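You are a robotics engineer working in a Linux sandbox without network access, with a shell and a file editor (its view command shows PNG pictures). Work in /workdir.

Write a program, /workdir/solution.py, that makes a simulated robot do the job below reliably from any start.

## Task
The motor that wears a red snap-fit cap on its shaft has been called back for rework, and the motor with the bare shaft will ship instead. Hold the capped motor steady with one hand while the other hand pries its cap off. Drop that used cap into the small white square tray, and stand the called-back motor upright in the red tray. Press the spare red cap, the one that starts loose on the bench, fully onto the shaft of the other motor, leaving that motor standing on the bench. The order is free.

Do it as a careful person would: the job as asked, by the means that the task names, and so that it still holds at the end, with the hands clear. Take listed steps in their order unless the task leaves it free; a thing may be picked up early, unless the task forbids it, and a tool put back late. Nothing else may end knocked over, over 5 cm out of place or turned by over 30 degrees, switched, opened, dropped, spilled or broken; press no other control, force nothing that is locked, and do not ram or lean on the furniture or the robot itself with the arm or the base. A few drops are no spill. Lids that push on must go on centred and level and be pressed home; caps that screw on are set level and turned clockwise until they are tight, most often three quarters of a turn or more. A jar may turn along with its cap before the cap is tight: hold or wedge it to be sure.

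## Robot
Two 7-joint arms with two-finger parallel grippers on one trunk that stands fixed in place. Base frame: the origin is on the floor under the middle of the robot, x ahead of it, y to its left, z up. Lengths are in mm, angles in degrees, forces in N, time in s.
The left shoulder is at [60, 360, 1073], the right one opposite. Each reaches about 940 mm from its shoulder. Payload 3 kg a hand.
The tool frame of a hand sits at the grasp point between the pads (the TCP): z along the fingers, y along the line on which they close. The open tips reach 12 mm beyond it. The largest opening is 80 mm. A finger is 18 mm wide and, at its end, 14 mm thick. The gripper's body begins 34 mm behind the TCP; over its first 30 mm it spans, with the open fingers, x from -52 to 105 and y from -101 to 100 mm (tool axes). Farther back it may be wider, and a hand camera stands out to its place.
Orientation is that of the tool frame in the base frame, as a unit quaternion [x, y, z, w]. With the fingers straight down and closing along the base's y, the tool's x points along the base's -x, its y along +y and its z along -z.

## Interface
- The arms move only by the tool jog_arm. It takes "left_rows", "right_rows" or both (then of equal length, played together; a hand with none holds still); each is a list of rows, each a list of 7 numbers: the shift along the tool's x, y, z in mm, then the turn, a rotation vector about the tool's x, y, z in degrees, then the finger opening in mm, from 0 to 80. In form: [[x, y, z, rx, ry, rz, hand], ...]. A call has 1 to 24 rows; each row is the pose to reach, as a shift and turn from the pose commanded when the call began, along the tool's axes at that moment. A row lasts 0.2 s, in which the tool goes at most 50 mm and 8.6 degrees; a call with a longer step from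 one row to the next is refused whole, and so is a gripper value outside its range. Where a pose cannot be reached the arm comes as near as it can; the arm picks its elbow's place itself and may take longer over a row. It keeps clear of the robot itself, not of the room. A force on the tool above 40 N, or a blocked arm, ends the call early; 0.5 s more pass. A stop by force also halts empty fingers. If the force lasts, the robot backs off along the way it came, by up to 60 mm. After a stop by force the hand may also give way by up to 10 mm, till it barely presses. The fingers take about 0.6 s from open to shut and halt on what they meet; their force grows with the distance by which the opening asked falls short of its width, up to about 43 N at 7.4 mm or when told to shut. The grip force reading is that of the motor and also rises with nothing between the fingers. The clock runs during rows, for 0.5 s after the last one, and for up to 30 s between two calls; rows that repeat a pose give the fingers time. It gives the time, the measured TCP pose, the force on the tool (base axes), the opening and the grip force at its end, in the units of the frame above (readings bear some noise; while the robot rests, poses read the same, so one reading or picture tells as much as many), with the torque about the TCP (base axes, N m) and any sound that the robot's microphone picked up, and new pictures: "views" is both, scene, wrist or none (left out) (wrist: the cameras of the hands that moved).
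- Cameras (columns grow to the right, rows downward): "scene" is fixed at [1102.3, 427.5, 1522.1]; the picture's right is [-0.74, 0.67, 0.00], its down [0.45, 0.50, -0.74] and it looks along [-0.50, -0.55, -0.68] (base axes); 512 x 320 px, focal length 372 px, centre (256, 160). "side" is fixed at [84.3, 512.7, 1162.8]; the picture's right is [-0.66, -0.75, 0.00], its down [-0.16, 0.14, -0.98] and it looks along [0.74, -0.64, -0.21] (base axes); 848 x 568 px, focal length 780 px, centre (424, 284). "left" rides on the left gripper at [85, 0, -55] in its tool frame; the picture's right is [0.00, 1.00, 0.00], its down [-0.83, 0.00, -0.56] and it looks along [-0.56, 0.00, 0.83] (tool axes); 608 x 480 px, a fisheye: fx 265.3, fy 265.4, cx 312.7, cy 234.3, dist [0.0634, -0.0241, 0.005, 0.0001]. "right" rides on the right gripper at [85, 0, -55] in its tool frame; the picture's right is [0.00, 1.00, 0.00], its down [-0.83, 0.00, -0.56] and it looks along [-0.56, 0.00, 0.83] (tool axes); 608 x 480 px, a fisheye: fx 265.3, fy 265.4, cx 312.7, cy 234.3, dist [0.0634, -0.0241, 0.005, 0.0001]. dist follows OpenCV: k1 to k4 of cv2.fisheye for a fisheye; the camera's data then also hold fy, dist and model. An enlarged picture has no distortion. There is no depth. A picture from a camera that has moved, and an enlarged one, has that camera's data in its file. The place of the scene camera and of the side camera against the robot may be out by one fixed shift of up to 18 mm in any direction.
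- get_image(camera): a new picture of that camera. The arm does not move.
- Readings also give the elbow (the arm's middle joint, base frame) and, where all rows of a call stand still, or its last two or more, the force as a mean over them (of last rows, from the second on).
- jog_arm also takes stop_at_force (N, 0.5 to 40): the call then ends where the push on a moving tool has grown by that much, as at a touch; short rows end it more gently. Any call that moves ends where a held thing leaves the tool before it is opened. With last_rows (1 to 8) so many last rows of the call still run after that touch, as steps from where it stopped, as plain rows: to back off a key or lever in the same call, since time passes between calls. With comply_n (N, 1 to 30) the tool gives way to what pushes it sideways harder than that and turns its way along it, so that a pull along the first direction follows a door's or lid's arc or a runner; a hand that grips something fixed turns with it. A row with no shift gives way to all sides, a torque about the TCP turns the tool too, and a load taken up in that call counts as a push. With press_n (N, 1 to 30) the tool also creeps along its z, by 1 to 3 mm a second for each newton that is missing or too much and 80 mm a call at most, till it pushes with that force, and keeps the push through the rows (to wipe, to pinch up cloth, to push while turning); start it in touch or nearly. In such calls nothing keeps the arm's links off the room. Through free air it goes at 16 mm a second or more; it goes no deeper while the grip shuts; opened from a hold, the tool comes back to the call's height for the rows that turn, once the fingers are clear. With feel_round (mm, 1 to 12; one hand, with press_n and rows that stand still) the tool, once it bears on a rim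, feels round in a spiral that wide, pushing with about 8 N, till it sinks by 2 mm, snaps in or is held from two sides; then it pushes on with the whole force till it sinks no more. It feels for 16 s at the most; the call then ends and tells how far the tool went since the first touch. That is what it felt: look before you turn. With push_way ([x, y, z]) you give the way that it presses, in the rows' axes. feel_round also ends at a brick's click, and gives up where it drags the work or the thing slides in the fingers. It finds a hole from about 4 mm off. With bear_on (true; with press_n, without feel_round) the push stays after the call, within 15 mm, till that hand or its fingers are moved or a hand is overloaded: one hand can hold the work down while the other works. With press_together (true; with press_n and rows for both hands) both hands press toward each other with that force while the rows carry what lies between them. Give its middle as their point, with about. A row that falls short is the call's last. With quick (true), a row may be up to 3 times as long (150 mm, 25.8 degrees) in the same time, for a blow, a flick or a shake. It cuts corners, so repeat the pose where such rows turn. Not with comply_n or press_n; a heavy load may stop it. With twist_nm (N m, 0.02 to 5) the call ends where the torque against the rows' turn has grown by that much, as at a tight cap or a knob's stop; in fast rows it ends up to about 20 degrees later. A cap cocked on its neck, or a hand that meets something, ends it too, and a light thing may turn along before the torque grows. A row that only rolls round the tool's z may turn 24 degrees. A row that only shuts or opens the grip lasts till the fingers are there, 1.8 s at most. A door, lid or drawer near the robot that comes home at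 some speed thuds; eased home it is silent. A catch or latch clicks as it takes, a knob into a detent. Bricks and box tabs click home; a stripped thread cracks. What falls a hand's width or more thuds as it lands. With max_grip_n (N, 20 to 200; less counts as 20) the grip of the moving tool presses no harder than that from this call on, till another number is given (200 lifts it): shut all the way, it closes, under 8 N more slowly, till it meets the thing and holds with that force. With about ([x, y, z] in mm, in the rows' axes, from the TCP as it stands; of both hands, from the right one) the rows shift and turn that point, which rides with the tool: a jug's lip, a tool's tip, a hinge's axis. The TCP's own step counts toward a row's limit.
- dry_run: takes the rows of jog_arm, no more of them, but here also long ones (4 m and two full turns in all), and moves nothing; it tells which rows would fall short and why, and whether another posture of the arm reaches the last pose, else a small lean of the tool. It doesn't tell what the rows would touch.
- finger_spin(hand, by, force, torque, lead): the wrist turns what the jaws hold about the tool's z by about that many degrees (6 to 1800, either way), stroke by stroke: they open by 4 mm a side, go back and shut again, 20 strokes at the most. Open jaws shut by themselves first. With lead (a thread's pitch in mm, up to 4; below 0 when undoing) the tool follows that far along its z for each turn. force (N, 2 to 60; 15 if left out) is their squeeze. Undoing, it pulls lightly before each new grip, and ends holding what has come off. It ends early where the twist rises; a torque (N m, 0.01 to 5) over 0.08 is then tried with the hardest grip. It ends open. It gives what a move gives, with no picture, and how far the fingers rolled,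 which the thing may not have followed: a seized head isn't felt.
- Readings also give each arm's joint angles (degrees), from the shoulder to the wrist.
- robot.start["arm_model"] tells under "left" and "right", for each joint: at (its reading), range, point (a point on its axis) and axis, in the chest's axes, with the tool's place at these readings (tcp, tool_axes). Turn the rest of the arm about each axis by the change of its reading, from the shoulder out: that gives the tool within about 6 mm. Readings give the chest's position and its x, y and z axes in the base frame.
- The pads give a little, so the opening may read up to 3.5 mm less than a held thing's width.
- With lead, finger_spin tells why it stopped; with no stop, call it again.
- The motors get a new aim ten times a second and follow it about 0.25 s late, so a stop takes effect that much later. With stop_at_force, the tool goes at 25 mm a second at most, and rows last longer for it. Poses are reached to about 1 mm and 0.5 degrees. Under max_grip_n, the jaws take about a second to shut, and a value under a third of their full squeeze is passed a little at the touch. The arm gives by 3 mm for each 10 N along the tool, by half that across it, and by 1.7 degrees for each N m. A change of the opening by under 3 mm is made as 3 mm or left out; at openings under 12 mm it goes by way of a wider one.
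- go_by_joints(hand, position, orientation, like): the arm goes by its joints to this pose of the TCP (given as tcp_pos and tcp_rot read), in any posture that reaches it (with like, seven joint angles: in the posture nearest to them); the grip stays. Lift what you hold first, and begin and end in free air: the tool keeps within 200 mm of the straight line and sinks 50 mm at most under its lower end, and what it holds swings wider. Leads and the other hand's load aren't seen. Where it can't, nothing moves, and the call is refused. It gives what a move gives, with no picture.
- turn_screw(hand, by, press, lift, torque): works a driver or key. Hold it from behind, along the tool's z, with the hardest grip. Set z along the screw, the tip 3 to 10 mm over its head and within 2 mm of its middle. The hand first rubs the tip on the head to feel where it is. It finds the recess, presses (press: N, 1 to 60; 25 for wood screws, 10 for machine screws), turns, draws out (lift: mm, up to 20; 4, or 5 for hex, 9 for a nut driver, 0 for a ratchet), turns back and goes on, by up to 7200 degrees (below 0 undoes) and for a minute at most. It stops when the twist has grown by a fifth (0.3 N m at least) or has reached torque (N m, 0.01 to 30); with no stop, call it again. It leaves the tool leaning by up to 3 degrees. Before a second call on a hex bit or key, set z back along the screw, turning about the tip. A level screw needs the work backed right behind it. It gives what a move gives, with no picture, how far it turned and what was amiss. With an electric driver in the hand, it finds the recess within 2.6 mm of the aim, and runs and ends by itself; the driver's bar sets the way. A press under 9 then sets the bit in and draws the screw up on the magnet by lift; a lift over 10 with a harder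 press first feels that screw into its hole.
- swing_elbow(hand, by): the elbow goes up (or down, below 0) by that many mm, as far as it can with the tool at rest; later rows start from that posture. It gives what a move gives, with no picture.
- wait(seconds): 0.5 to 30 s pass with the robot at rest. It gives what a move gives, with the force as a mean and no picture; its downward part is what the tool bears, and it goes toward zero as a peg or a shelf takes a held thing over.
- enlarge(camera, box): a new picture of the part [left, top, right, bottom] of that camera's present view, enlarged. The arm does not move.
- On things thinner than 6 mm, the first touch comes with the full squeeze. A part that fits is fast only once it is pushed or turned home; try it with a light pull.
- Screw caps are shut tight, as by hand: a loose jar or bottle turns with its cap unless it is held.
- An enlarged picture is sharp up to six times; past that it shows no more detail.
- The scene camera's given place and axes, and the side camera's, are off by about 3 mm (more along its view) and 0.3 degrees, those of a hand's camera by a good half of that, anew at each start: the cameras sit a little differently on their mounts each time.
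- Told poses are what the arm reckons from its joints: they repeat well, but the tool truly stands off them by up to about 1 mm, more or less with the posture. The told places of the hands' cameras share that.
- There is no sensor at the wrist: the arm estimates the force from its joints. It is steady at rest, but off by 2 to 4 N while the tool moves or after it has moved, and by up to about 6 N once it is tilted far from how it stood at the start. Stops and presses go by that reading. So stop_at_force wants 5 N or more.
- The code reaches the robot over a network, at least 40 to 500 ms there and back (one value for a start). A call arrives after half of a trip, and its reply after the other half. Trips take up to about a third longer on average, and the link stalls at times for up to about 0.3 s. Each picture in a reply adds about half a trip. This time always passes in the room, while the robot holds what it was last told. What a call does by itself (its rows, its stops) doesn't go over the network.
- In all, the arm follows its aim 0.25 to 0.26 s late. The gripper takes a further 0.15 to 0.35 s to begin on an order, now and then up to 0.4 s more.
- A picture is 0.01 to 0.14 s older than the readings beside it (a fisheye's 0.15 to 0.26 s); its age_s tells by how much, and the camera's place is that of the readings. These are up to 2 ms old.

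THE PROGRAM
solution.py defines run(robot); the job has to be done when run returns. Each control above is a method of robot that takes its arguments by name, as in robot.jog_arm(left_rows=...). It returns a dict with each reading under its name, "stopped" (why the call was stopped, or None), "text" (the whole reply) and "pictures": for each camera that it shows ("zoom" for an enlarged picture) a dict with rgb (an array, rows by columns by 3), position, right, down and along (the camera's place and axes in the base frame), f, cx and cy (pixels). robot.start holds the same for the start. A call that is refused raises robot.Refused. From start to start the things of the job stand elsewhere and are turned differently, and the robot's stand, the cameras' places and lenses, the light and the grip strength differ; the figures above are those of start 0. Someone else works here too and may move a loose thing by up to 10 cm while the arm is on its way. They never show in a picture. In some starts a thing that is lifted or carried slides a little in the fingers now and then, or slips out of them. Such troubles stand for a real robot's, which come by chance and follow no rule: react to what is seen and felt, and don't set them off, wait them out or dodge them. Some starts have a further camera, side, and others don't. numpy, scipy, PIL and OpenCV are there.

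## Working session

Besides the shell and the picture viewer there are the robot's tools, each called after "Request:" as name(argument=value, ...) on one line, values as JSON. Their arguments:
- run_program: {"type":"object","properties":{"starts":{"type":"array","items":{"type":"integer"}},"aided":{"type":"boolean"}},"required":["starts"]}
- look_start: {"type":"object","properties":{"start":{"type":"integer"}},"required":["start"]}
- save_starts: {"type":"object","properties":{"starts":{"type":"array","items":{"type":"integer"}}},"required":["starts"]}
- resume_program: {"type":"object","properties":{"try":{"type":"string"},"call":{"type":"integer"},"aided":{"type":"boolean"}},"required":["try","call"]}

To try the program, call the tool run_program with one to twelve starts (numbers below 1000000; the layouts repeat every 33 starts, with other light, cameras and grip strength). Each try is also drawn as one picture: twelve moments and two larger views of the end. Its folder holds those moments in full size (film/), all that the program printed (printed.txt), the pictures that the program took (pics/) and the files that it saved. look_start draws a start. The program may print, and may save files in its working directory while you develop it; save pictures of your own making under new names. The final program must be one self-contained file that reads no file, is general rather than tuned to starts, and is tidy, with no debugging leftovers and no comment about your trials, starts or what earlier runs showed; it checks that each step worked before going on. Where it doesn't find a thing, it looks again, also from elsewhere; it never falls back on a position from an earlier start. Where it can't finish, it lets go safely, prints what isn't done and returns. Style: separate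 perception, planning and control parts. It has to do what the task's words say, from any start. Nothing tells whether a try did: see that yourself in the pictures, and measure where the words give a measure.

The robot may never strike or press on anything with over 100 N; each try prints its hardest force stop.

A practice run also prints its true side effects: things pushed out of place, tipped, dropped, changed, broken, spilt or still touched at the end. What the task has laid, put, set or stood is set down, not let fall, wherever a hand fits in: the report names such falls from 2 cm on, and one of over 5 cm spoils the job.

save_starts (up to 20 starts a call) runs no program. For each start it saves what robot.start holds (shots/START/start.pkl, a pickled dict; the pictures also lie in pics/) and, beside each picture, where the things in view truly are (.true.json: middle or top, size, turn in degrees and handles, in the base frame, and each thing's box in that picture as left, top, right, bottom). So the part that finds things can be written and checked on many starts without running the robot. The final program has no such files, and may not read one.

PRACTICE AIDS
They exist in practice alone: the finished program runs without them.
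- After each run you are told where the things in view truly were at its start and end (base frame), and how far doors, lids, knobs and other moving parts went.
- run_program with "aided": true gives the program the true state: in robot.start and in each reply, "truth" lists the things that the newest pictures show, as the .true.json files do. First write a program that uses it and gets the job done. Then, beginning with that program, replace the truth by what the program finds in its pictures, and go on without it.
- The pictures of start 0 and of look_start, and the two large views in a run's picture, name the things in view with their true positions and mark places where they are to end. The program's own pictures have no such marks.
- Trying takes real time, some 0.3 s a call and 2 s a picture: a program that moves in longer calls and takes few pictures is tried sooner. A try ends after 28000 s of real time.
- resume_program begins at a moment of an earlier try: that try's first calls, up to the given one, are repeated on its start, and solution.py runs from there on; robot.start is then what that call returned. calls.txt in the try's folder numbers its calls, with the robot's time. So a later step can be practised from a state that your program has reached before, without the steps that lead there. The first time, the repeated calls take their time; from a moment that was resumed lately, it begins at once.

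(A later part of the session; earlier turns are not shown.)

View /workdir/pics/m.png

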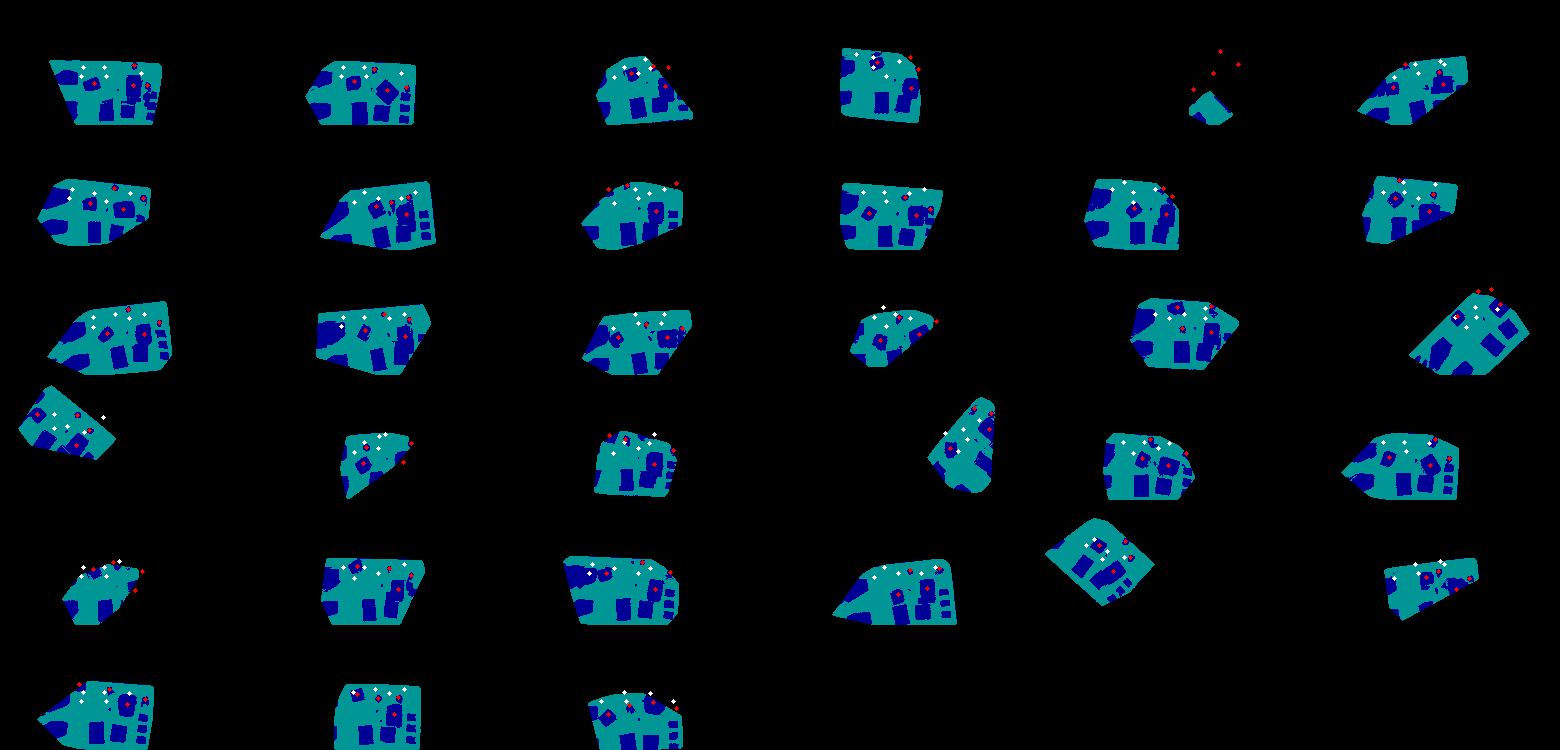

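```bash
cd /workdir && ls -la . src dev && wc -l src/*.py && cat src/a_head.py src/b1_shapes.py
```

```text
.:
total 60
drwxr-xr-x  8 agent agent  4096 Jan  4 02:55 .
drwxr-xr-x 22 root  root   4096 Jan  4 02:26 ..
drwxr-xr-x  2 agent agent  4096 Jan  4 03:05 dev
-rw-r--r--  1 agent agent   582 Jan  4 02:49 mont.py
drwxr-xr-x  2 agent agent  4096 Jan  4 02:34 pics
drwxr-xr-x  7 agent agent  4096 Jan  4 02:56 runs
drwxr-xr-x 42 agent agent  4096 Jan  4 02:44 shots
-rw-r--r--  1 agent agent 16459 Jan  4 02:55 solution.py
drwxr-xr-x  2 agent agent  4096 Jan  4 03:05 src
drwxr-xr-x  3 agent agent  4096 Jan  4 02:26 start0
-rw-r--r--  1 agent agent   712 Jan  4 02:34 tr.py

dev:
total 72
drwxr-xr-x 2 agent agent 4096 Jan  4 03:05 .
drwxr-xr-x 8 agent agent 4096 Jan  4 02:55 ..
-rw-r--r-- 1 agent agent 3552 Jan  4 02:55 base0.py
-rw-r--r-- 1 agent agent 1893 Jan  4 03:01 col.py
-rw-r--r-- 1 agent agent  655 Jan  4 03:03 common.py
-rw-r--r-- 1 agent agent 1184 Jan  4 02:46 e1.py
-rw-r--r-- 1 agent agent  560 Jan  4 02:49 e2.py
-rw-r--r-- 1 agent agent 1592 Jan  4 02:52 e3.py
-rw-r--r-- 1 agent agent 1479 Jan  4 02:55 e4.py
-rw-r--r-- 1 agent agent 1185 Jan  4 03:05 e5.py
-rw-r--r-- 1 agent agent  850 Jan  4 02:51 grid.py
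-rw-r--r-- 1 agent agent 1256 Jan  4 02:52 kin0.py
-rw-r--r-- 1 agent agent  660 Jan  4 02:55 t1.py
-rw-r--r-- 1 agent agent 1725 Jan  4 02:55 t2.py
-rw-r--r-- 1 agent agent  998 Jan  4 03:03 t3.py
-rw-r--r-- 1 agent agent 1147 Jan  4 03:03 t4.py
-rw-r--r-- 1 agent agent  584 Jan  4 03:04 t5.py
-rw-r--r-- 1 agent agent 1118 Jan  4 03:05 t6.py

src:
total 76
drwxr-xr-x 2 agent agent  4096 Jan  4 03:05 .
drwxr-xr-x 8 agent agent  4096 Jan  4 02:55 ..
-rw-r--r-- 1 agent agent  4269 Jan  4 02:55 a_head.py
-rw-r--r-- 1 agent agent  7615 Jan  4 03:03 b1_shapes.py
-rw-r--r-- 1 agent agent 12476 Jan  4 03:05 b2_view.py
-rw-r--r-- 1 agent agent  8200 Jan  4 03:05 b3_scene.py
-rw-r--r-- 1 agent agent  7159 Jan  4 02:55 c_robot.py
-rw-r--r-- 1 agent agent  4178 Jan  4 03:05 d1_motion.py
-rw-r--r-- 1 agent agent  4766 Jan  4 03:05 e_control.py
  126 src/a_head.py
  184 src/b1_shapes.py
  242 src/b2_view.py
  170 src/b3_scene.py
  152 src/c_robot.py
   85 src/d1_motion.py
  114 src/e_control.py
 1073 total
"""Swap the shaft caps of two motors with two hands.

One hand holds the capped motor while the other pulls its cap off. The used cap
goes into the white tray, the motor into the red tray, and the spare cap is
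pressed onto the other motor.

Parts: geometry, perception, robot model, planning, control, and the job itself.
Lengths are in mm, angles in degrees, forces in N.
"""
import itertools
from dataclasses import dataclass, replace
from functools import cached_property

import cv2
import numpy as np
from scipy import ndimage
from scipy.spatial.distance import cdist
from scipy.spatial.transform import Rotation

HANDS = ("left", "right")
OTHER = {"left": "right", "right": "left"}
UP = np.array([0.0, 0.0, 1.0])


class Setback(Exception):
    """A step did not work; the job takes stock and tries again."""


# =============================================================================
# Geometry
# =============================================================================

def unit(v):
    return v / (np.linalg.norm(v, axis=-1, keepdims=True) + 1e-12)


def turn(axis, degrees):
    """Rotation matrices about one unit axis, for one angle or many."""
    x, y, z = axis
    cross = np.array([[0, -z, y], [z, 0, -x], [-y, x, 0]])
    angle = np.radians(np.asarray(degrees, float))[..., None, None]
    return np.eye(3) + np.sin(angle) * cross + (1 - np.cos(angle)) * (cross @ cross)


def from_rotvec(degrees):
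    return Rotation.from_rotvec(degrees, degrees=True).as_matrix()


def to_rotvec(matrix):
    return Rotation.from_matrix(matrix).as_rotvec(degrees=True)


def heading(degrees):
    return np.array([np.cos(np.radians(degrees)), np.sin(np.radians(degrees)), 0.0])


def azimuth(v):
    return np.degrees(np.arctan2(v[..., 1], v[..., 0]))


def wrap(degrees, period=360.0):
    return (degrees + period / 2) % period - period / 2


def lattice(*axes):
    """All combinations of the values on the axes, one point a row."""
    return np.stack(np.meshgrid(*axes, indexing="ij"), -1).reshape(-1, len(axes)).astype(float)


@dataclass(frozen=True, eq=False)
class Pose:
    p: np.ndarray
    R: np.ndarray

    def __matmul__(self, other):
        return Pose(self.p + self.R @ other.p, self.R @ other.R)

    def inverse(self):
        return Pose(-self.p @ self.R, self.R.T)

    def to_world(self, points):
        return np.asarray(points, float) @ self.R.T + self.p

    def to_local(self, points):
        return (points - self.p) @ self.R

    def shifted(self, shift):
        return Pose(self.p + shift, self.R)

    def gap(self, other):
        """Distance and angle to another pose."""
        return np.linalg.norm(other.p - self.p), np.linalg.norm(to_rotvec(self.R.T @ other.R))

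    def steps_to(self, other, mm, degrees):
        """Even steps to another pose, which is the last of them."""
        distance, angle = self.gap(other)
        count = int(max(distance / mm, angle / degrees)) + 1
        swing = to_rotvec(self.R.T @ other.R)
        return [Pose(self.p + s * (other.p - self.p), self.R @ from_rotvec(s * swing))
                for s in np.arange(1, count + 1) / count]


def steps_along(poses, mm, degrees):
    return [step for a, b in zip(poses, poses[1:]) for step in a.steps_to(b, mm, degrees)]


def tool_axes(toward, lean, camera_ahead):
    """Fingers that close level and lean from straight down toward an azimuth."""
    down = np.diag([1.0, -1.0, -1.0] if camera_ahead else [-1.0, 1.0, -1.0])
    return turn(UP, toward) @ turn((0, 1, 0), -lean) @ down


def box_distance(points, low, high, rounding=0.0):
    """Signed distance to a box whose edges are rounded."""
    low, high = np.asarray(low, float), np.asarray(high, float)
    d = np.abs(points - (low + high) / 2) - (high - low) / 2 + rounding
    return np.linalg.norm(np.maximum(d, 0), axis=-1) + np.minimum(d.max(-1), 0) - rounding


def prism_distance(points, half_x, half_y, corner, bottom, top):
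    """Signed distance to an upright prism over a rectangle with round corners."""
    side = box_distance(points[..., :2], (-half_x, -half_y), (half_x, half_y), corner)
    ends = np.maximum(bottom - points[..., 2], points[..., 2] - top)
    return np.hypot(np.maximum(side, 0), np.maximum(ends, 0)) + np.minimum(np.maximum(side, ends), 0)


# =============================================================================
# Shapes of the things; each has its origin in the middle of its foot
# =============================================================================

MOTOR_HALF, MOTOR_TOP, SHAFT_TOP = 30.0, 84.0, 111.6
CAP_RADIUS, CAP_LENGTH = 8.7, 24.2
CAP_SEAT = 91.4          # height of a seated cap's mouth over the motor's foot
TRAY_FLOOR, TRAY_RIM = 4.0, 12.0


def circle(radius, centre=(0.0, 0.0), count=24):
    angle = np.arange(count) * 2 * np.pi / count
    return radius * np.stack([np.cos(angle), np.sin(angle)], 1) + centre


def round_square(half):
    ring = circle(1.0)
    return half * np.sign(ring) * np.abs(ring) ** 0.4


def rectangle(half_x, half_y, centre=(0.0, 0.0)):
    return np.array([[1, 1], [-1, 1], [-1, -1], [1, -1]]) * [half_x, half_y] + np.array(centre)


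class Solid:
    """A convex part between a lower and an upper outline, with a colour class."""

    def __init__(self, lower, upper, bottom, top, colour):
        self.colour = colour
        self.lower = np.column_stack([lower, np.full(len(lower), bottom)])
        self.upper = np.column_stack([upper, np.full(len(upper), top)])
        sides = unit(np.cross(np.roll(self.lower, -1, 0) - self.lower, self.upper - self.lower))
        self.normals = np.vstack([sides, -UP, UP])
        self.offsets = np.r_[np.sum(sides * self.lower, 1), -bottom, top]

    def edges(self, eye):
        """Start and end points of the rims and outlines that face the eye."""
        facing = self.normals @ eye > self.offsets
        side = facing[:-2]
        low, high, outline = side | facing[-2], side | facing[-1], side != np.roll(side, 1)
        starts = np.vstack([self.lower[low], self.upper[high], self.lower[outline]])
        ends = np.vstack([np.roll(self.lower, -1, 0)[low], np.roll(self.upper, -1, 0)[high], self.upper[outline]])
        return starts, ends

    def entry(self, eye, rays):
        """How many ray lengths from the eye each ray enters; infinity where it misses."""
        slope = rays @ self.normals.T
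        at = (self.offsets - self.normals @ eye) / np.where(slope == 0, 1e-12, slope)
        enter = np.where(slope < 0, at, 0).max(1)
        leave = np.where(slope >= 0, at, np.inf).min(1)
        return np.where(enter < leave, enter, np.inf)


@dataclass(frozen=True, eq=False)
class Rest:
    """A way to lie on the bench, and the outlines that it shows from above at one level."""
    pose: Pose
    symmetry: float
    level: float
    colour: str
    outlines: tuple


@dataclass(frozen=True, eq=False)
class Shape:
    solids: tuple
    prisms: tuple      # its bulk, as arguments of prism_distance
    rests: tuple
    height: float
    hollow: tuple = None

    def distance(self, points):
        bulk = np.min([prism_distance(points, *prism) for prism in self.prisms], 0)
        if self.hollow is None:
            return bulk
        return np.maximum(bulk, -prism_distance(points, *self.hollow, 0, TRAY_FLOOR, 1e4))

    def entry(self, eye, rays):
        return np.array([solid.entry(eye, rays) for solid in self.solids])

    def edge_points(self, eye, pitch):
        """Points on the edges that the eye sees, with the edges' directions."""
        starts, ends = (np.vstack(part) for part in zip(*(solid.edges(eye) for solid in self.solids)))
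        runs = ends - starts
        stops = np.r_[0, np.cumsum(np.linalg.norm(np.cross(runs, unit(starts - eye)), axis=1))]
        marks = np.arange(pitch / 2, stops[-1], pitch)
        index = np.searchsorted(stops, marks) - 1
        points = starts[index] + runs[index] * ((marks - stops[index]) / np.diff(stops)[index])[:, None]
        rays = points - eye
        open_ = self.entry(eye, rays).min(0) > 1 - 1.0 / np.linalg.norm(rays, axis=1)
        return points[open_], unit(runs[index][open_])

    @cached_property
    def balls(self):
        """Small balls over the surface, for the clearance of a carried thing."""
        rings = []
        for half_x, half_y, corner, bottom, top in self.prisms:
            ring = circle(half_x - 2, count=8) if corner == half_x else round_square(1.0) * [half_x, half_y]
            for z in np.linspace(bottom + 2, top - 2, int((top - bottom) / 22) + 2):
                rings.append(np.column_stack([ring, np.tile([z, 2.0], (len(ring), 1))]))
        return np.vstack(rings)


UPRIGHT = Pose(np.zeros(3), np.eye(3))


def on_side(length, radius):
    return Pose(np.array([-length / 2, 0.0, radius]), turn((0, 1, 0), 90))


def upside_down(height):
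    return Pose(height * UP, turn((0, 1, 0), 180))


def column(outline, bottom, top, colour):
    return Solid(outline, outline, bottom, top, colour)


def cap_solid(mouth):
    return Solid(circle(CAP_RADIUS), circle(7.9), mouth, mouth + CAP_LENGTH, "red")


def motor_shape(capped):
    body = round_square(MOTOR_HALF)
    solids = [column(round_square(MOTOR_HALF - 0.3), 0, 74, "dark"),
              column(body, 74, MOTOR_TOP - 1, "any"),
              Solid(body, round_square(MOTOR_HALF - 1), MOTOR_TOP - 1, MOTOR_TOP, "pale"),
              Solid(circle(15.9), circle(15.2), MOTOR_TOP, MOTOR_TOP + 2.6, "pale"),
              cap_solid(CAP_SEAT) if capped else column(circle(3.9), MOTOR_TOP + 3, SHAFT_TOP - 0.6, "any")]
    solids += [column(circle(3.4, at, 8), MOTOR_TOP, MOTOR_TOP + 0.5, "any") for at in rectangle(21.5, 21.5)]
    tip = (CAP_RADIUS,) * 3 + (MOTOR_TOP, CAP_SEAT + CAP_LENGTH) if capped else (4, 4, 4, MOTOR_TOP, SHAFT_TOP)
    rests = (Rest(UPRIGHT, 90, MOTOR_TOP, "pale", (round_square(MOTOR_HALF),)),
             Rest(on_side(MOTOR_TOP, MOTOR_HALF), 360, 48, "dark", (rectangle(37, 29, (-5, 0)),)))
    return Shape(tuple(solids), ((MOTOR_HALF, MOTOR_HALF, 12, 0, MOTOR_TOP), tip), rests, MOTOR_TOP)


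def tray_shape(half_x, half_y, height, colour):
    hollow = (half_x - TRAY_RIM, half_y - TRAY_RIM)
    body = rectangle(half_x - 8, half_y - 8)
    solids = (column(body, 0, height - 9, colour),
              column(rectangle(half_x, half_y), height - 9, height, colour),
              column(rectangle(*hollow), height, height + 0.01, colour))
    symmetry = 90 if half_x == half_y else 180
    rests = (Rest(UPRIGHT, symmetry, height, colour, (rectangle(half_x, half_y), rectangle(*hollow))),
             Rest(upside_down(height), symmetry, height, colour, (body,)))
    return Shape(solids, ((half_x, half_y, 0, 0, height),), rests, height, hollow)


BARE_MOTOR, CAPPED_MOTOR = motor_shape(False), motor_shape(True)
RED_TRAY, WHITE_TRAY = tray_shape(100, 75, 45, "red"), tray_shape(60, 60, 40, "pale")
CAP = Shape((cap_solid(0), column(circle(4.3), -0.01, 0, "red")), ((CAP_RADIUS,) * 3 + (0, CAP_LENGTH),),
            (Rest(UPRIGHT, 1, 16, "red", (circle(8.5),)),
             Rest(on_side(CAP_LENGTH, 8), 360, 8, "red", (rectangle(12.5, 8),)),
             Rest(upside_down(CAP_LENGTH), 1, 16, "red", (circle(8.5),))), CAP_LENGTH)


@dataclass(frozen=True, eq=False)
class Thing:
    shape: Shape
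    pose: Pose

    @property
    def middle(self):
        return self.pose.to_world([0, 0, self.shape.height / 2])

    @property
    def axis(self):
        return self.pose.R[:, 2]

    @property
    def upright(self):
        return self.axis[2] > 0.97

    def at(self, pose):
        return Thing(self.shape, pose)

    def distance(self, points):
        return self.shape.distance(self.pose.to_local(points))

    def contains(self, other):
        """Whether this tray has the other thing within its walls."""
        return self.upright and bool((np.abs(self.pose.to_local(other.middle)[:2]) < self.shape.hollow).all())
```

```bash
cd /workdir && cat src/b2_view.py src/b3_scene.py
```

```text
# =============================================================================
# Perception
# =============================================================================

def ramp(value, zero, one):
    return np.clip((value - zero) / (one - zero), 0, 1)


def sample(image, uv):
    """Bilinear values of a picture at pixel positions of any array shape."""
    flat = uv.reshape(-1, 2).astype(np.float32)
    padded = np.resize(flat, (len(flat) // 1024 + 1, 1024, 2))
    values = cv2.remap(image, padded, None, cv2.INTER_LINEAR, borderMode=cv2.BORDER_REPLICATE)
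    return values.reshape((-1,) + image.shape[2:])[:len(flat)].reshape(uv.shape[:-1] + image.shape[2:])


class View:
    """One picture: its camera, its colour classes, and what the robot hides in it."""

    STRIDE = 4
    FISHEYE_LIMIT = np.radians(62)

    def __init__(self, picture, robot_balls):
        self.rgb = np.asarray(picture["rgb"], np.float32)
        self.size = np.array(self.rgb.shape[1::-1])
        axes = np.column_stack([picture["right"], picture["down"], picture["along"]])
        self.camera = Pose(np.array(picture["position"], float), axes)
        self.eye = self.camera.p
        self.focal = np.array([picture["f"], picture.get("fy", picture["f"])])
        self.centre = np.array([picture["cx"], picture["cy"]])
        self.bend = np.array(picture["dist"]) if picture.get("model") == "fisheye" else None
        self.robot_balls = robot_balls

    def _bent(self, angle):
        return angle * np.polyval(np.r_[self.bend[::-1], 1], angle ** 2)

    def project(self, points):
        """Pixel positions; far outside the picture for points outside the lens's field."""
        local = self.camera.to_local(points)
        if self.bend is None:
            scale, inside = 1 / np.maximum(local[..., 2], 1), local[..., 2] > 1
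        else:
            off_axis = np.hypot(local[..., 0], local[..., 1]) + 1e-9
            angle = np.arctan2(off_axis, local[..., 2])
            scale, inside = self._bent(angle) / off_axis, angle < self.FISHEYE_LIMIT
        return np.where(inside[..., None], self.centre + self.focal * local[..., :2] * scale[..., None], -1e3)

    def rays(self, uv):
        plane = (uv - self.centre) / self.focal
        if self.bend is not None:
            radius = np.linalg.norm(plane, axis=-1, keepdims=True) + 1e-9
            angles = np.linspace(0, 1.5, 150)
            plane = plane * np.tan(np.interp(radius, self._bent(angles), angles)) / radius
        return unit(np.concatenate([plane, np.ones(plane.shape[:-1] + (1,))], -1)) @ self.camera.R.T

    def mm_per_pixel(self, point):
        return np.linalg.norm(point - self.eye) / self.focal[0]

    @cached_property
    def _robot_depth(self):
        columns, rows = (np.arange(self.STRIDE / 2, n + self.STRIDE, self.STRIDE) for n in self.size)
        rays = self.rays(lattice(columns, rows)).astype(np.float32)
        depth = np.full(len(rays), np.inf, np.float32)
        for *centre, radius in self.robot_balls:
            offset = (centre - self.eye).astype(np.float32)
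            radius += 1.0 if radius < 5 else 3.0
            if np.linalg.norm(offset) > radius + 15:
                along = rays @ offset
                hit = (along > 0) & (offset @ offset - along ** 2 < radius ** 2)
                depth[hit] = np.minimum(depth[hit], along[hit])
        return depth.reshape(len(columns), len(rows))

    def locate(self, points):
        """Pixel positions of the points, and which are in the picture and not behind the robot."""
        uv = self.project(points)
        inside = ((uv > 2) & (uv < self.size - 3)).all(-1)
        cell = (np.clip(uv, 0, self.size - 1) / self.STRIDE).astype(int)
        nearer = np.linalg.norm(points - self.eye, axis=-1) < self._robot_depth[cell[..., 0], cell[..., 1]]
        return uv, inside & nearer

    @cached_property
    def _white(self):
        """A hand camera has the white gripper along its lower edge; else the brightest greys serve."""
        if self.bend is not None:
            width, height = self.size
            return np.median(self.rgb[height - 40:height - 10, width // 2 - 60:width // 2 + 60], (0, 1))
        pixels = self.rgb[::3, ::3].reshape(-1, 3)
        greys = pixels[pixels.min(1) > np.maximum(0.75 * pixels.max(1), 120)]
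        return np.median(greys, 0) if len(greys) > 200 else np.full(3, 170.0)

    @cached_property
    def colours(self):
        """How well each pixel fits each colour class, from 0 to 1."""
        log = np.log((cv2.GaussianBlur(self.rgb, (0, 0), 0.8) + 6) / (self._white + 6)).astype(np.float32)
        over_red, over_blue, light = log[..., 1] - log[..., 0], log[..., 1] - log[..., 2], log.max(-1)
        green = ramp(over_red, 0.1, 0.25) * ramp(over_blue, 0.07, 0.15)
        red = ramp(-over_red, 0.55, 0.9)
        brown = ramp(-over_red, 0.02, 0.12) * ramp(over_blue, 0.1, 0.2) * (1 - red)
        grey = ramp(np.abs(over_red + 0.02), 0.24, 0.12) * ramp(np.abs(over_blue - 0.02), 0.26, 0.15)
        dark = ramp(light, -0.8, -1.1) * ramp(np.abs(over_red - 0.05), 0.4, 0.2) * (1 - green)
        return {"green": green, "red": red, "pale": grey * ramp(light, -1.15, -0.85), "dark": dark,
                "any": np.full_like(red, 0.7),
                "foreign": np.maximum(brown, ramp(-over_blue, 0.28, 0.4) * (1 - red))}

    @cached_property
    def gradients(self):
        tones = cv2.GaussianBlur(np.sqrt(self.rgb + 10) * 16, (0, 0), 1.2 if self.bend is None else 0.7)
        return [cv2.Sobel(tones, cv2.CV_32F, *order, scale=1 / 8) for order in ((1, 0), (0, 1))]


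def unhidden(view, points, others):
    """Which points none of the other things hides from the camera."""
    free = np.ones(len(points), bool)
    for other in others:
        eye = other.pose.to_local(view.eye)
        entry = other.shape.entry(eye, other.pose.to_local(points) - eye).min(0)
        hidden = entry < 0.99
        if other.shape.hollow and other.upright and hidden.any():
            at = eye + np.where(hidden, entry, 0)[:, None] * (other.pose.to_local(points) - eye)
            hidden &= (np.abs(at[:, :2]) > other.shape.hollow).any(1)
        free &= ~hidden
    return free


def match_edges(thing, view, reach, others):
    """For points on the thing's edges: the offset in mm to the picture's edge, and its strength.

    Also gives the points, and the direction in space along which each offset counts.
    """
    scale = view.mm_per_pixel(thing.middle)
    pitch = max(1.5 * scale, thing.shape.prisms[0][0] / 25)
    local, runs = thing.shape.edge_points(thing.pose.to_local(view.eye), pitch)
    points, runs = thing.pose.to_world(local), runs @ thing.pose.R.T
    keep = view.locate(points)[1] & unhidden(view, points, others)
    points, runs = points[keep], runs[keep]
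    across = unit(np.cross(runs, points - view.eye))
    uv = view.project(points)
    along = unit(view.project(points + 0.1 * runs) - uv)
    normal = along[:, ::-1] * [-1, 1]
    pixels_per_mm = 10 * np.sum((view.project(points + 0.1 * across) - uv) * normal, 1)
    offsets = np.linspace(-1, 1, 25) * max(reach, 2.5 * scale)
    probes = uv[:, None] + (pixels_per_mm[:, None] * offsets)[..., None] * normal[:, None]
    dx, dy = (sample(g, probes) for g in view.gradients)
    crossing, lengthwise = (np.linalg.norm(dx * d[:, None, :1] + dy * d[:, None, 1:], axis=-1) for d in (normal, along))
    before, here, after = crossing[:, :-2], crossing[:, 1:-1], crossing[:, 2:]
    peak = (here >= before) & (here > after) & (here > 1.5 * lengthwise[:, 1:-1])
    merit = peak * np.sqrt(here) * (1 - 0.6 * np.abs(offsets[1:-1]) / offsets[-1])
    best = (np.arange(len(points)), merit.argmax(1))
    between = (before - after)[best] / np.minimum(2 * (before - 2 * here + after)[best], -1e-6)
    offset = offsets[1:-1][best[1]] + np.clip(between, -0.5, 0.5) * (offsets[1] - offsets[0])
    return offset, peak[best] * ramp(here[best], 1.0, 5.0), points, across


ON_BENCH = (30.0, 30.0, 0.01, 0.01, 0.01, 20.0)    # how far a fit may shift and turn a thing
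ANY_HEIGHT = (30.0, 30.0, 10.0, 0.01, 0.01, 20.0)
ANY_POSE = (30.0, 30.0, 30.0, 20.0, 20.0, 20.0)


def fit(thing, views, freedom=ON_BENCH, reach=5.0, others=(), axes=np.eye(3)):
    """Move the thing, along and about the given axes, till its edges lie on the pictures' edges."""
    freedom, moved = np.array(freedom), np.zeros(6)
    for search in np.geomspace(reach, 0.7, 9):
        normal, pull = np.diag(1 / freedom ** 2), -moved / freedom ** 2
        middle = thing.middle
        for view in views:
            offset, strength, points, across = match_edges(thing, view, search, others)
            spread = max(0.4 * search, view.mm_per_pixel(middle))
            weight = strength / (spread ** 2 + offset ** 2) / 4
            effect = np.hstack([across @ axes, np.radians(np.cross(points - middle, across)) @ axes])
            normal += effect.T @ (effect * weight[:, None])
            pull += effect.T @ (weight * offset)
        step = np.linalg.solve(normal, pull)
        moved += step
        swing = from_rotvec(axes @ step[3:])
        thing = thing.at(Pose(middle + axes @ step[:3] + swing @ (thing.pose.p - middle), swing @ thing.pose.R))
    return thing


def colour_match(thing, view, others):
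    """Sums and counts of the class values on the thing, and of its main class just beside it."""
    prism = thing.shape.prisms[0]
    radius = 1.25 * np.linalg.norm([prism[0], prism[1], prism[4] / 2])
    sight = unit(thing.middle - view.eye)
    across = unit(np.cross(sight, [0.6, 0.8, 0.0]))
    steps = np.linspace(-radius, radius, 36)
    rays = thing.middle + lattice(steps, steps) @ [across, np.cross(sight, across)] - view.eye
    entries = thing.shape.entry(thing.pose.to_local(view.eye), rays @ thing.pose.R)
    on = np.isfinite(entries.min(0))
    points = view.eye + rays * np.where(on, entries.min(0), 1.0)[:, None]
    uv, seen = view.locate(points)
    seen &= unhidden(view, points, others)
    values = np.array([sample(view.colours[solid.colour], uv) for solid in thing.shape.solids])
    beside = ndimage.binary_dilation(on.reshape(36, 36), iterations=3).ravel() & ~on
    inside = values[entries.argmin(0), np.arange(len(rays))][on & seen]
    outside = sample(view.colours[thing.shape.rests[0].colour], uv)[beside & seen]
    return np.array([inside.sum(), len(inside), outside.sum(), len(outside), (on & seen).sum() / max(on.sum(), 1)])


@dataclass(frozen=True)
class Evidence:
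    edges: float     # share of the edges that the pictures show
    colour: float    # how far the colours agree, on the thing and beside it
    seen: float      # how much of the thing is in sight, summed over the pictures

    @property
    def score(self):
        return self.edges * max(self.colour, 0.0) * min(self.seen / 0.3, 1.0)


def evidence(thing, views, others=()):
    hits, sums = [np.zeros(1)], np.zeros(5)
    for view in views:
        slack = max(1.0, 1.6 * view.mm_per_pixel(thing.middle))
        offset, strength, _, _ = match_edges(thing, view, 2 * slack, others)
        hits.append(strength * ramp(np.abs(offset), 1.3 * slack, 0.7 * slack))
        sums += colour_match(thing, view, others)
    colour = sums[0] / max(sums[1], 1) - 0.7 * sums[2] / max(sums[3], 1)
    return Evidence(np.concatenate(hits).mean(), colour, sums[4])


def finger_shape(opening):
    """The two fingertips in the tool's frame."""
    solids = []
    for side in (-1, 1):
        def section(half_x, inner, outer):
            return rectangle(half_x, (outer - inner) / 2, (0, side * (opening + inner + outer) / 2))
        solids += [column(section(8.8, 0, 10), -5, 10, "dark"), column(section(8.8, 10, 14.5), -5, 10, "pale"),
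                   Solid(section(10.5, 17, 25.5), section(9, 7.3, 15.8), -22, -5, "pale")]
    return Shape(tuple(solids), ((9, 9, 0, -5, 10),), (), 0.0)


def mount_error(picture, tool, opening):
    """How far a hand camera truly sits from its told place, judged by the fingers; in tool axes."""
    view = View(picture, np.zeros((0, 4)))
    tries = []
    for shift in lattice([-2.5, 0, 2.5], [-2.5, 0, 2.5], [0]) @ view.camera.R.T:
        fingers = fit(Thing(finger_shape(opening), tool.shifted(shift)), [view], (5, 5, 5, 0.01, 0.01, 0.01), 2.5)
        offset, strength, _, _ = match_edges(fingers, view, 1.0, ())
        tries.append((np.mean(strength * ramp(np.abs(offset), 0.7, 0.2)), -tool.to_local(fingers.pose.p)))
    return max(tries, key=lambda found: found[0])[1]


class Grid:
    """Square cells over a part of the room, seen from above."""

    def __init__(self, low, high, cell):
        self.low, self.cell = np.array(low, float), cell
        self.xy = np.stack(np.meshgrid(*(np.arange(a, b, cell) for a, b in zip(low, high)), indexing="ij"), -1)

    def at_height(self, z):
        return np.dstack([self.xy, np.full(self.xy.shape[:2], z)])

    def read(self, values, points):
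        index = np.moveaxis((points[..., :2] - self.low) / self.cell, -1, 0)
        return ndimage.map_coordinates(values, index.reshape(2, -1), order=1).reshape(points.shape[:-1])

    def colour(self, views, z, name):
        """A colour class on a level plane: its value and whether it is seen, for each view."""
        located = [view.locate(self.at_height(z)) for view in views]
        seen = np.array([seen for _, seen in located])
        return seen * np.array([sample(view.colours[name], uv) for view, (uv, _) in zip(views, located)]), seen


ROOM = ((0.0, -1300.0), (1250.0, 1300.0))


def rough_bench_height(views, below):
    """The level at which the pictures agree best on where the green mat is."""
    grid = Grid(*ROOM, 12.0)

    def discord(z):
        green, seen = grid.colour(views, z, "green")
        count = np.maximum(seen.sum(0), 1)
        mean = green.sum(0) / count
        return np.sum(seen * (green - mean) ** 2) / max(np.sum(mean * (count - 1)), 1e-6) + (mean.sum() < 500)

    return min(np.arange(below - 450, below - 120, 5.0), key=discord)


class Bench:
    """The bench's height and extent, its bare mat, and the cartons and devices that stand about."""

    CELL, LAYERS = 10.0, 25

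    def __init__(self, views, z):
        self.views, self.z = views, z
        self.grid = Grid(*ROOM, self.CELL)
        green, seen = self.grid.colour(views, z, "green")
        share = green.sum(0) / np.maximum(seen.sum(0), 1)
        labels, count = ndimage.label(ndimage.binary_opening((share > 0.55) & (green.sum(0) > 1.2)))
        if not count:
            raise Setback("the bench is not in sight")
        sizes = np.bincount(labels.ravel())[1:]
        mat = np.isin(labels, 1 + np.flatnonzero(sizes > 0.3 * sizes.max()))
        hull = cv2.convexHull(np.argwhere(mat)[:, ::-1].astype(np.int32))
        top = cv2.fillConvexPoly(np.zeros(mat.shape, np.uint8), hull, 1) > 0
        self.to_edge = self.CELL * (ndimage.distance_transform_edt(top) - ndimage.distance_transform_edt(~top))
        self.bare = top & (share > 0.3)

    def inset(self, points):
        """How far inside the bench's edge the points are."""
        return self.grid.read(self.to_edge, points)

    @cached_property
    def _to_foreign(self):
        masks = [cv2.dilate(cv2.medianBlur(view.colours["foreign"], 5), np.ones((7, 7))) for view in self.views]
        near = self.to_edge > -400
        filled = np.zeros(near.shape + (self.LAYERS + 12,), bool)
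        for layer in range(2, self.LAYERS):
            points = self.grid.at_height(self.z + layer * self.CELL)[near]
            located = [view.locate(points) for view in self.views]
            votes = sum(seen * (sample(mask, uv) > 0.5) for mask, (uv, seen) in zip(masks, located))
            filled[near, layer] = (votes >= 2) & (votes >= 0.79 * sum(seen for _, seen in located))
        filled[0, 0, 0] = True
        return (ndimage.distance_transform_edt(~filled) * self.CELL).astype(np.float32)

    def to_foreign(self, points):
        """Distance to the nearest carton or device."""
        index = (points - np.r_[self.grid.low, self.z]).reshape(-1, 3).T / self.CELL
        return ndimage.map_coordinates(self._to_foreign, index, order=1, mode="nearest").reshape(points.shape[:-1])


def plan_view(views, grid, z, colour):
    """The views laid over each other on a level plane: edge direction (two channels) and a colour class."""
    total, weights = 0.0, 1e-3
    points = grid.at_height(z)
    for view in views:
        uv, seen = view.locate(points)
        tones = np.sqrt(sample(view.rgb, uv) + 10) * 16
        dx, dy = (cv2.Sobel(tones, cv2.CV_32F, *order, scale=1 / 8) for order in ((0, 1), (1, 0)))
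        power = np.sum(dx * dx + dy * dy, -1) + 150
        layers = [np.sum(dx * dx - dy * dy, -1) / power, np.sum(2 * dx * dy, -1) / power,
                  sample(view.colours[colour], uv)]
        weight = ndimage.binary_erosion(seen) * unit(view.eye - points)[..., 2] ** 3
        total, weights = total + weight * np.array(layers), weights + weight
    return (total / weights).astype(np.float32)


def stencil(rest, yaw, cell):
    """Kernels that answer to a thing's outlines and colour in a plan view."""
    half = int((np.linalg.norm(rest.outlines[0], axis=1).max() + 12) / cell) + 1
    kernels = np.zeros((3, 2 * half + 1, 2 * half + 1), np.float32)
    outlines = [outline @ turn(UP, yaw)[:2, :2].T / cell + half for outline in rest.outlines]
    starts = np.vstack(outlines)
    runs = np.vstack([np.roll(outline, -1, 0) for outline in outlines]) - starts
    stops = np.r_[0, np.cumsum(np.linalg.norm(runs, axis=1))]
    marks = np.arange(0.1, stops[-1], 0.3)
    index = np.searchsorted(stops, marks) - 1
    points = starts[index] + unit(runs[index]) * (marks - stops[index])[:, None]
    angle = 2 * np.radians(azimuth(runs[index]))
    for kernel, value in zip(kernels, (-np.cos(angle), -np.sin(angle))):
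        np.add.at(kernel, tuple(np.rint(points).astype(int).T), value / len(marks))
    corners = np.rint(16 * outlines[0][:, ::-1]).astype(np.int32)
    inside = cv2.fillConvexPoly(np.zeros(kernels.shape[1:], np.uint8), corners, 1, shift=4) > 0
    beside = ndimage.binary_dilation(inside, iterations=int(10 / cell)) & ~inside
    kernels[2] = inside / inside.sum() - 0.6 * beside / beside.sum()
    return kernels


def proposals(rest, views, region, z, allowed, count):
    """The likeliest poses of a thing that lies in this way on a surface at height z."""
    radius = np.linalg.norm(rest.outlines[0], axis=1).max()
    grid = Grid(*region, float(np.clip(radius / 15, 2.0, 4.0)))
    layers = plan_view(views, grid, z + rest.level, rest.colour)
    yaws = np.arange(0, rest.symmetry, np.degrees(1.8 * grid.cell / radius))
    best, best_yaw = np.full(layers.shape[1:], -1.0), np.zeros(layers.shape[1:])
    for yaw in yaws:
        answer = sum(cv2.filter2D(layer, -1, kernel, borderType=cv2.BORDER_CONSTANT)
                     for layer, kernel in zip(layers, stencil(rest, yaw, grid.cell)))
        best_yaw[answer > best] = yaw
        best = np.maximum(best, answer)
    peaks = np.argwhere((best == ndimage.maximum_filter(best, int(radius / grid.cell) | 1)) & (best > 0.4))
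    peaks = sorted(map(tuple, peaks), key=lambda peak: -best[peak])
    spots = [Pose(np.r_[grid.xy[peak], z], turn(UP, best_yaw[peak])) for peak in peaks]
    return [spot @ rest.pose for spot in spots if allowed(spot.p)][:count]


def seated_cap(motor):
    return Thing(CAP, motor.pose.shifted(CAP_SEAT * motor.axis))


def with_true_tip(motor, views, others):
    """The motor, capped or bare as the pictures show it."""
    capped = evidence(seated_cap(motor), views, others).colour > 0.42
    return Thing(CAPPED_MOTOR if capped else BARE_MOTOR, motor.pose)


def is_motor(shape):
    return shape in (BARE_MOTOR, CAPPED_MOTOR)


GOOD_MATCH = 0.25


def find(shape, views, region, z, allowed, wanted=1, others=(), freedom=ON_BENCH):
    """Up to so many things of this shape in a region, best first."""
    found = []
    for rest in shape.rests:
        for pose in proposals(rest, views, region, z, allowed, wanted + 2):
            thing = Thing(shape, pose)
            if is_motor(shape):
                thing = with_true_tip(thing, views, others)
            thing = fit(thing, views, freedom, others=others)
            if all(other.distance(thing.middle) > 3 for other in others):
                found.append((evidence(thing, views, others).score * (1.0 if thing.upright else 0.9), thing))
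    chosen = []
    for score, thing in sorted(found, key=lambda match: -match[0]):
        if score > GOOD_MATCH and all(other.distance(thing.middle) > 0.6 * shape.prisms[0][0] for other in chosen):
            chosen.append(thing)
    return chosen[:wanted]
```

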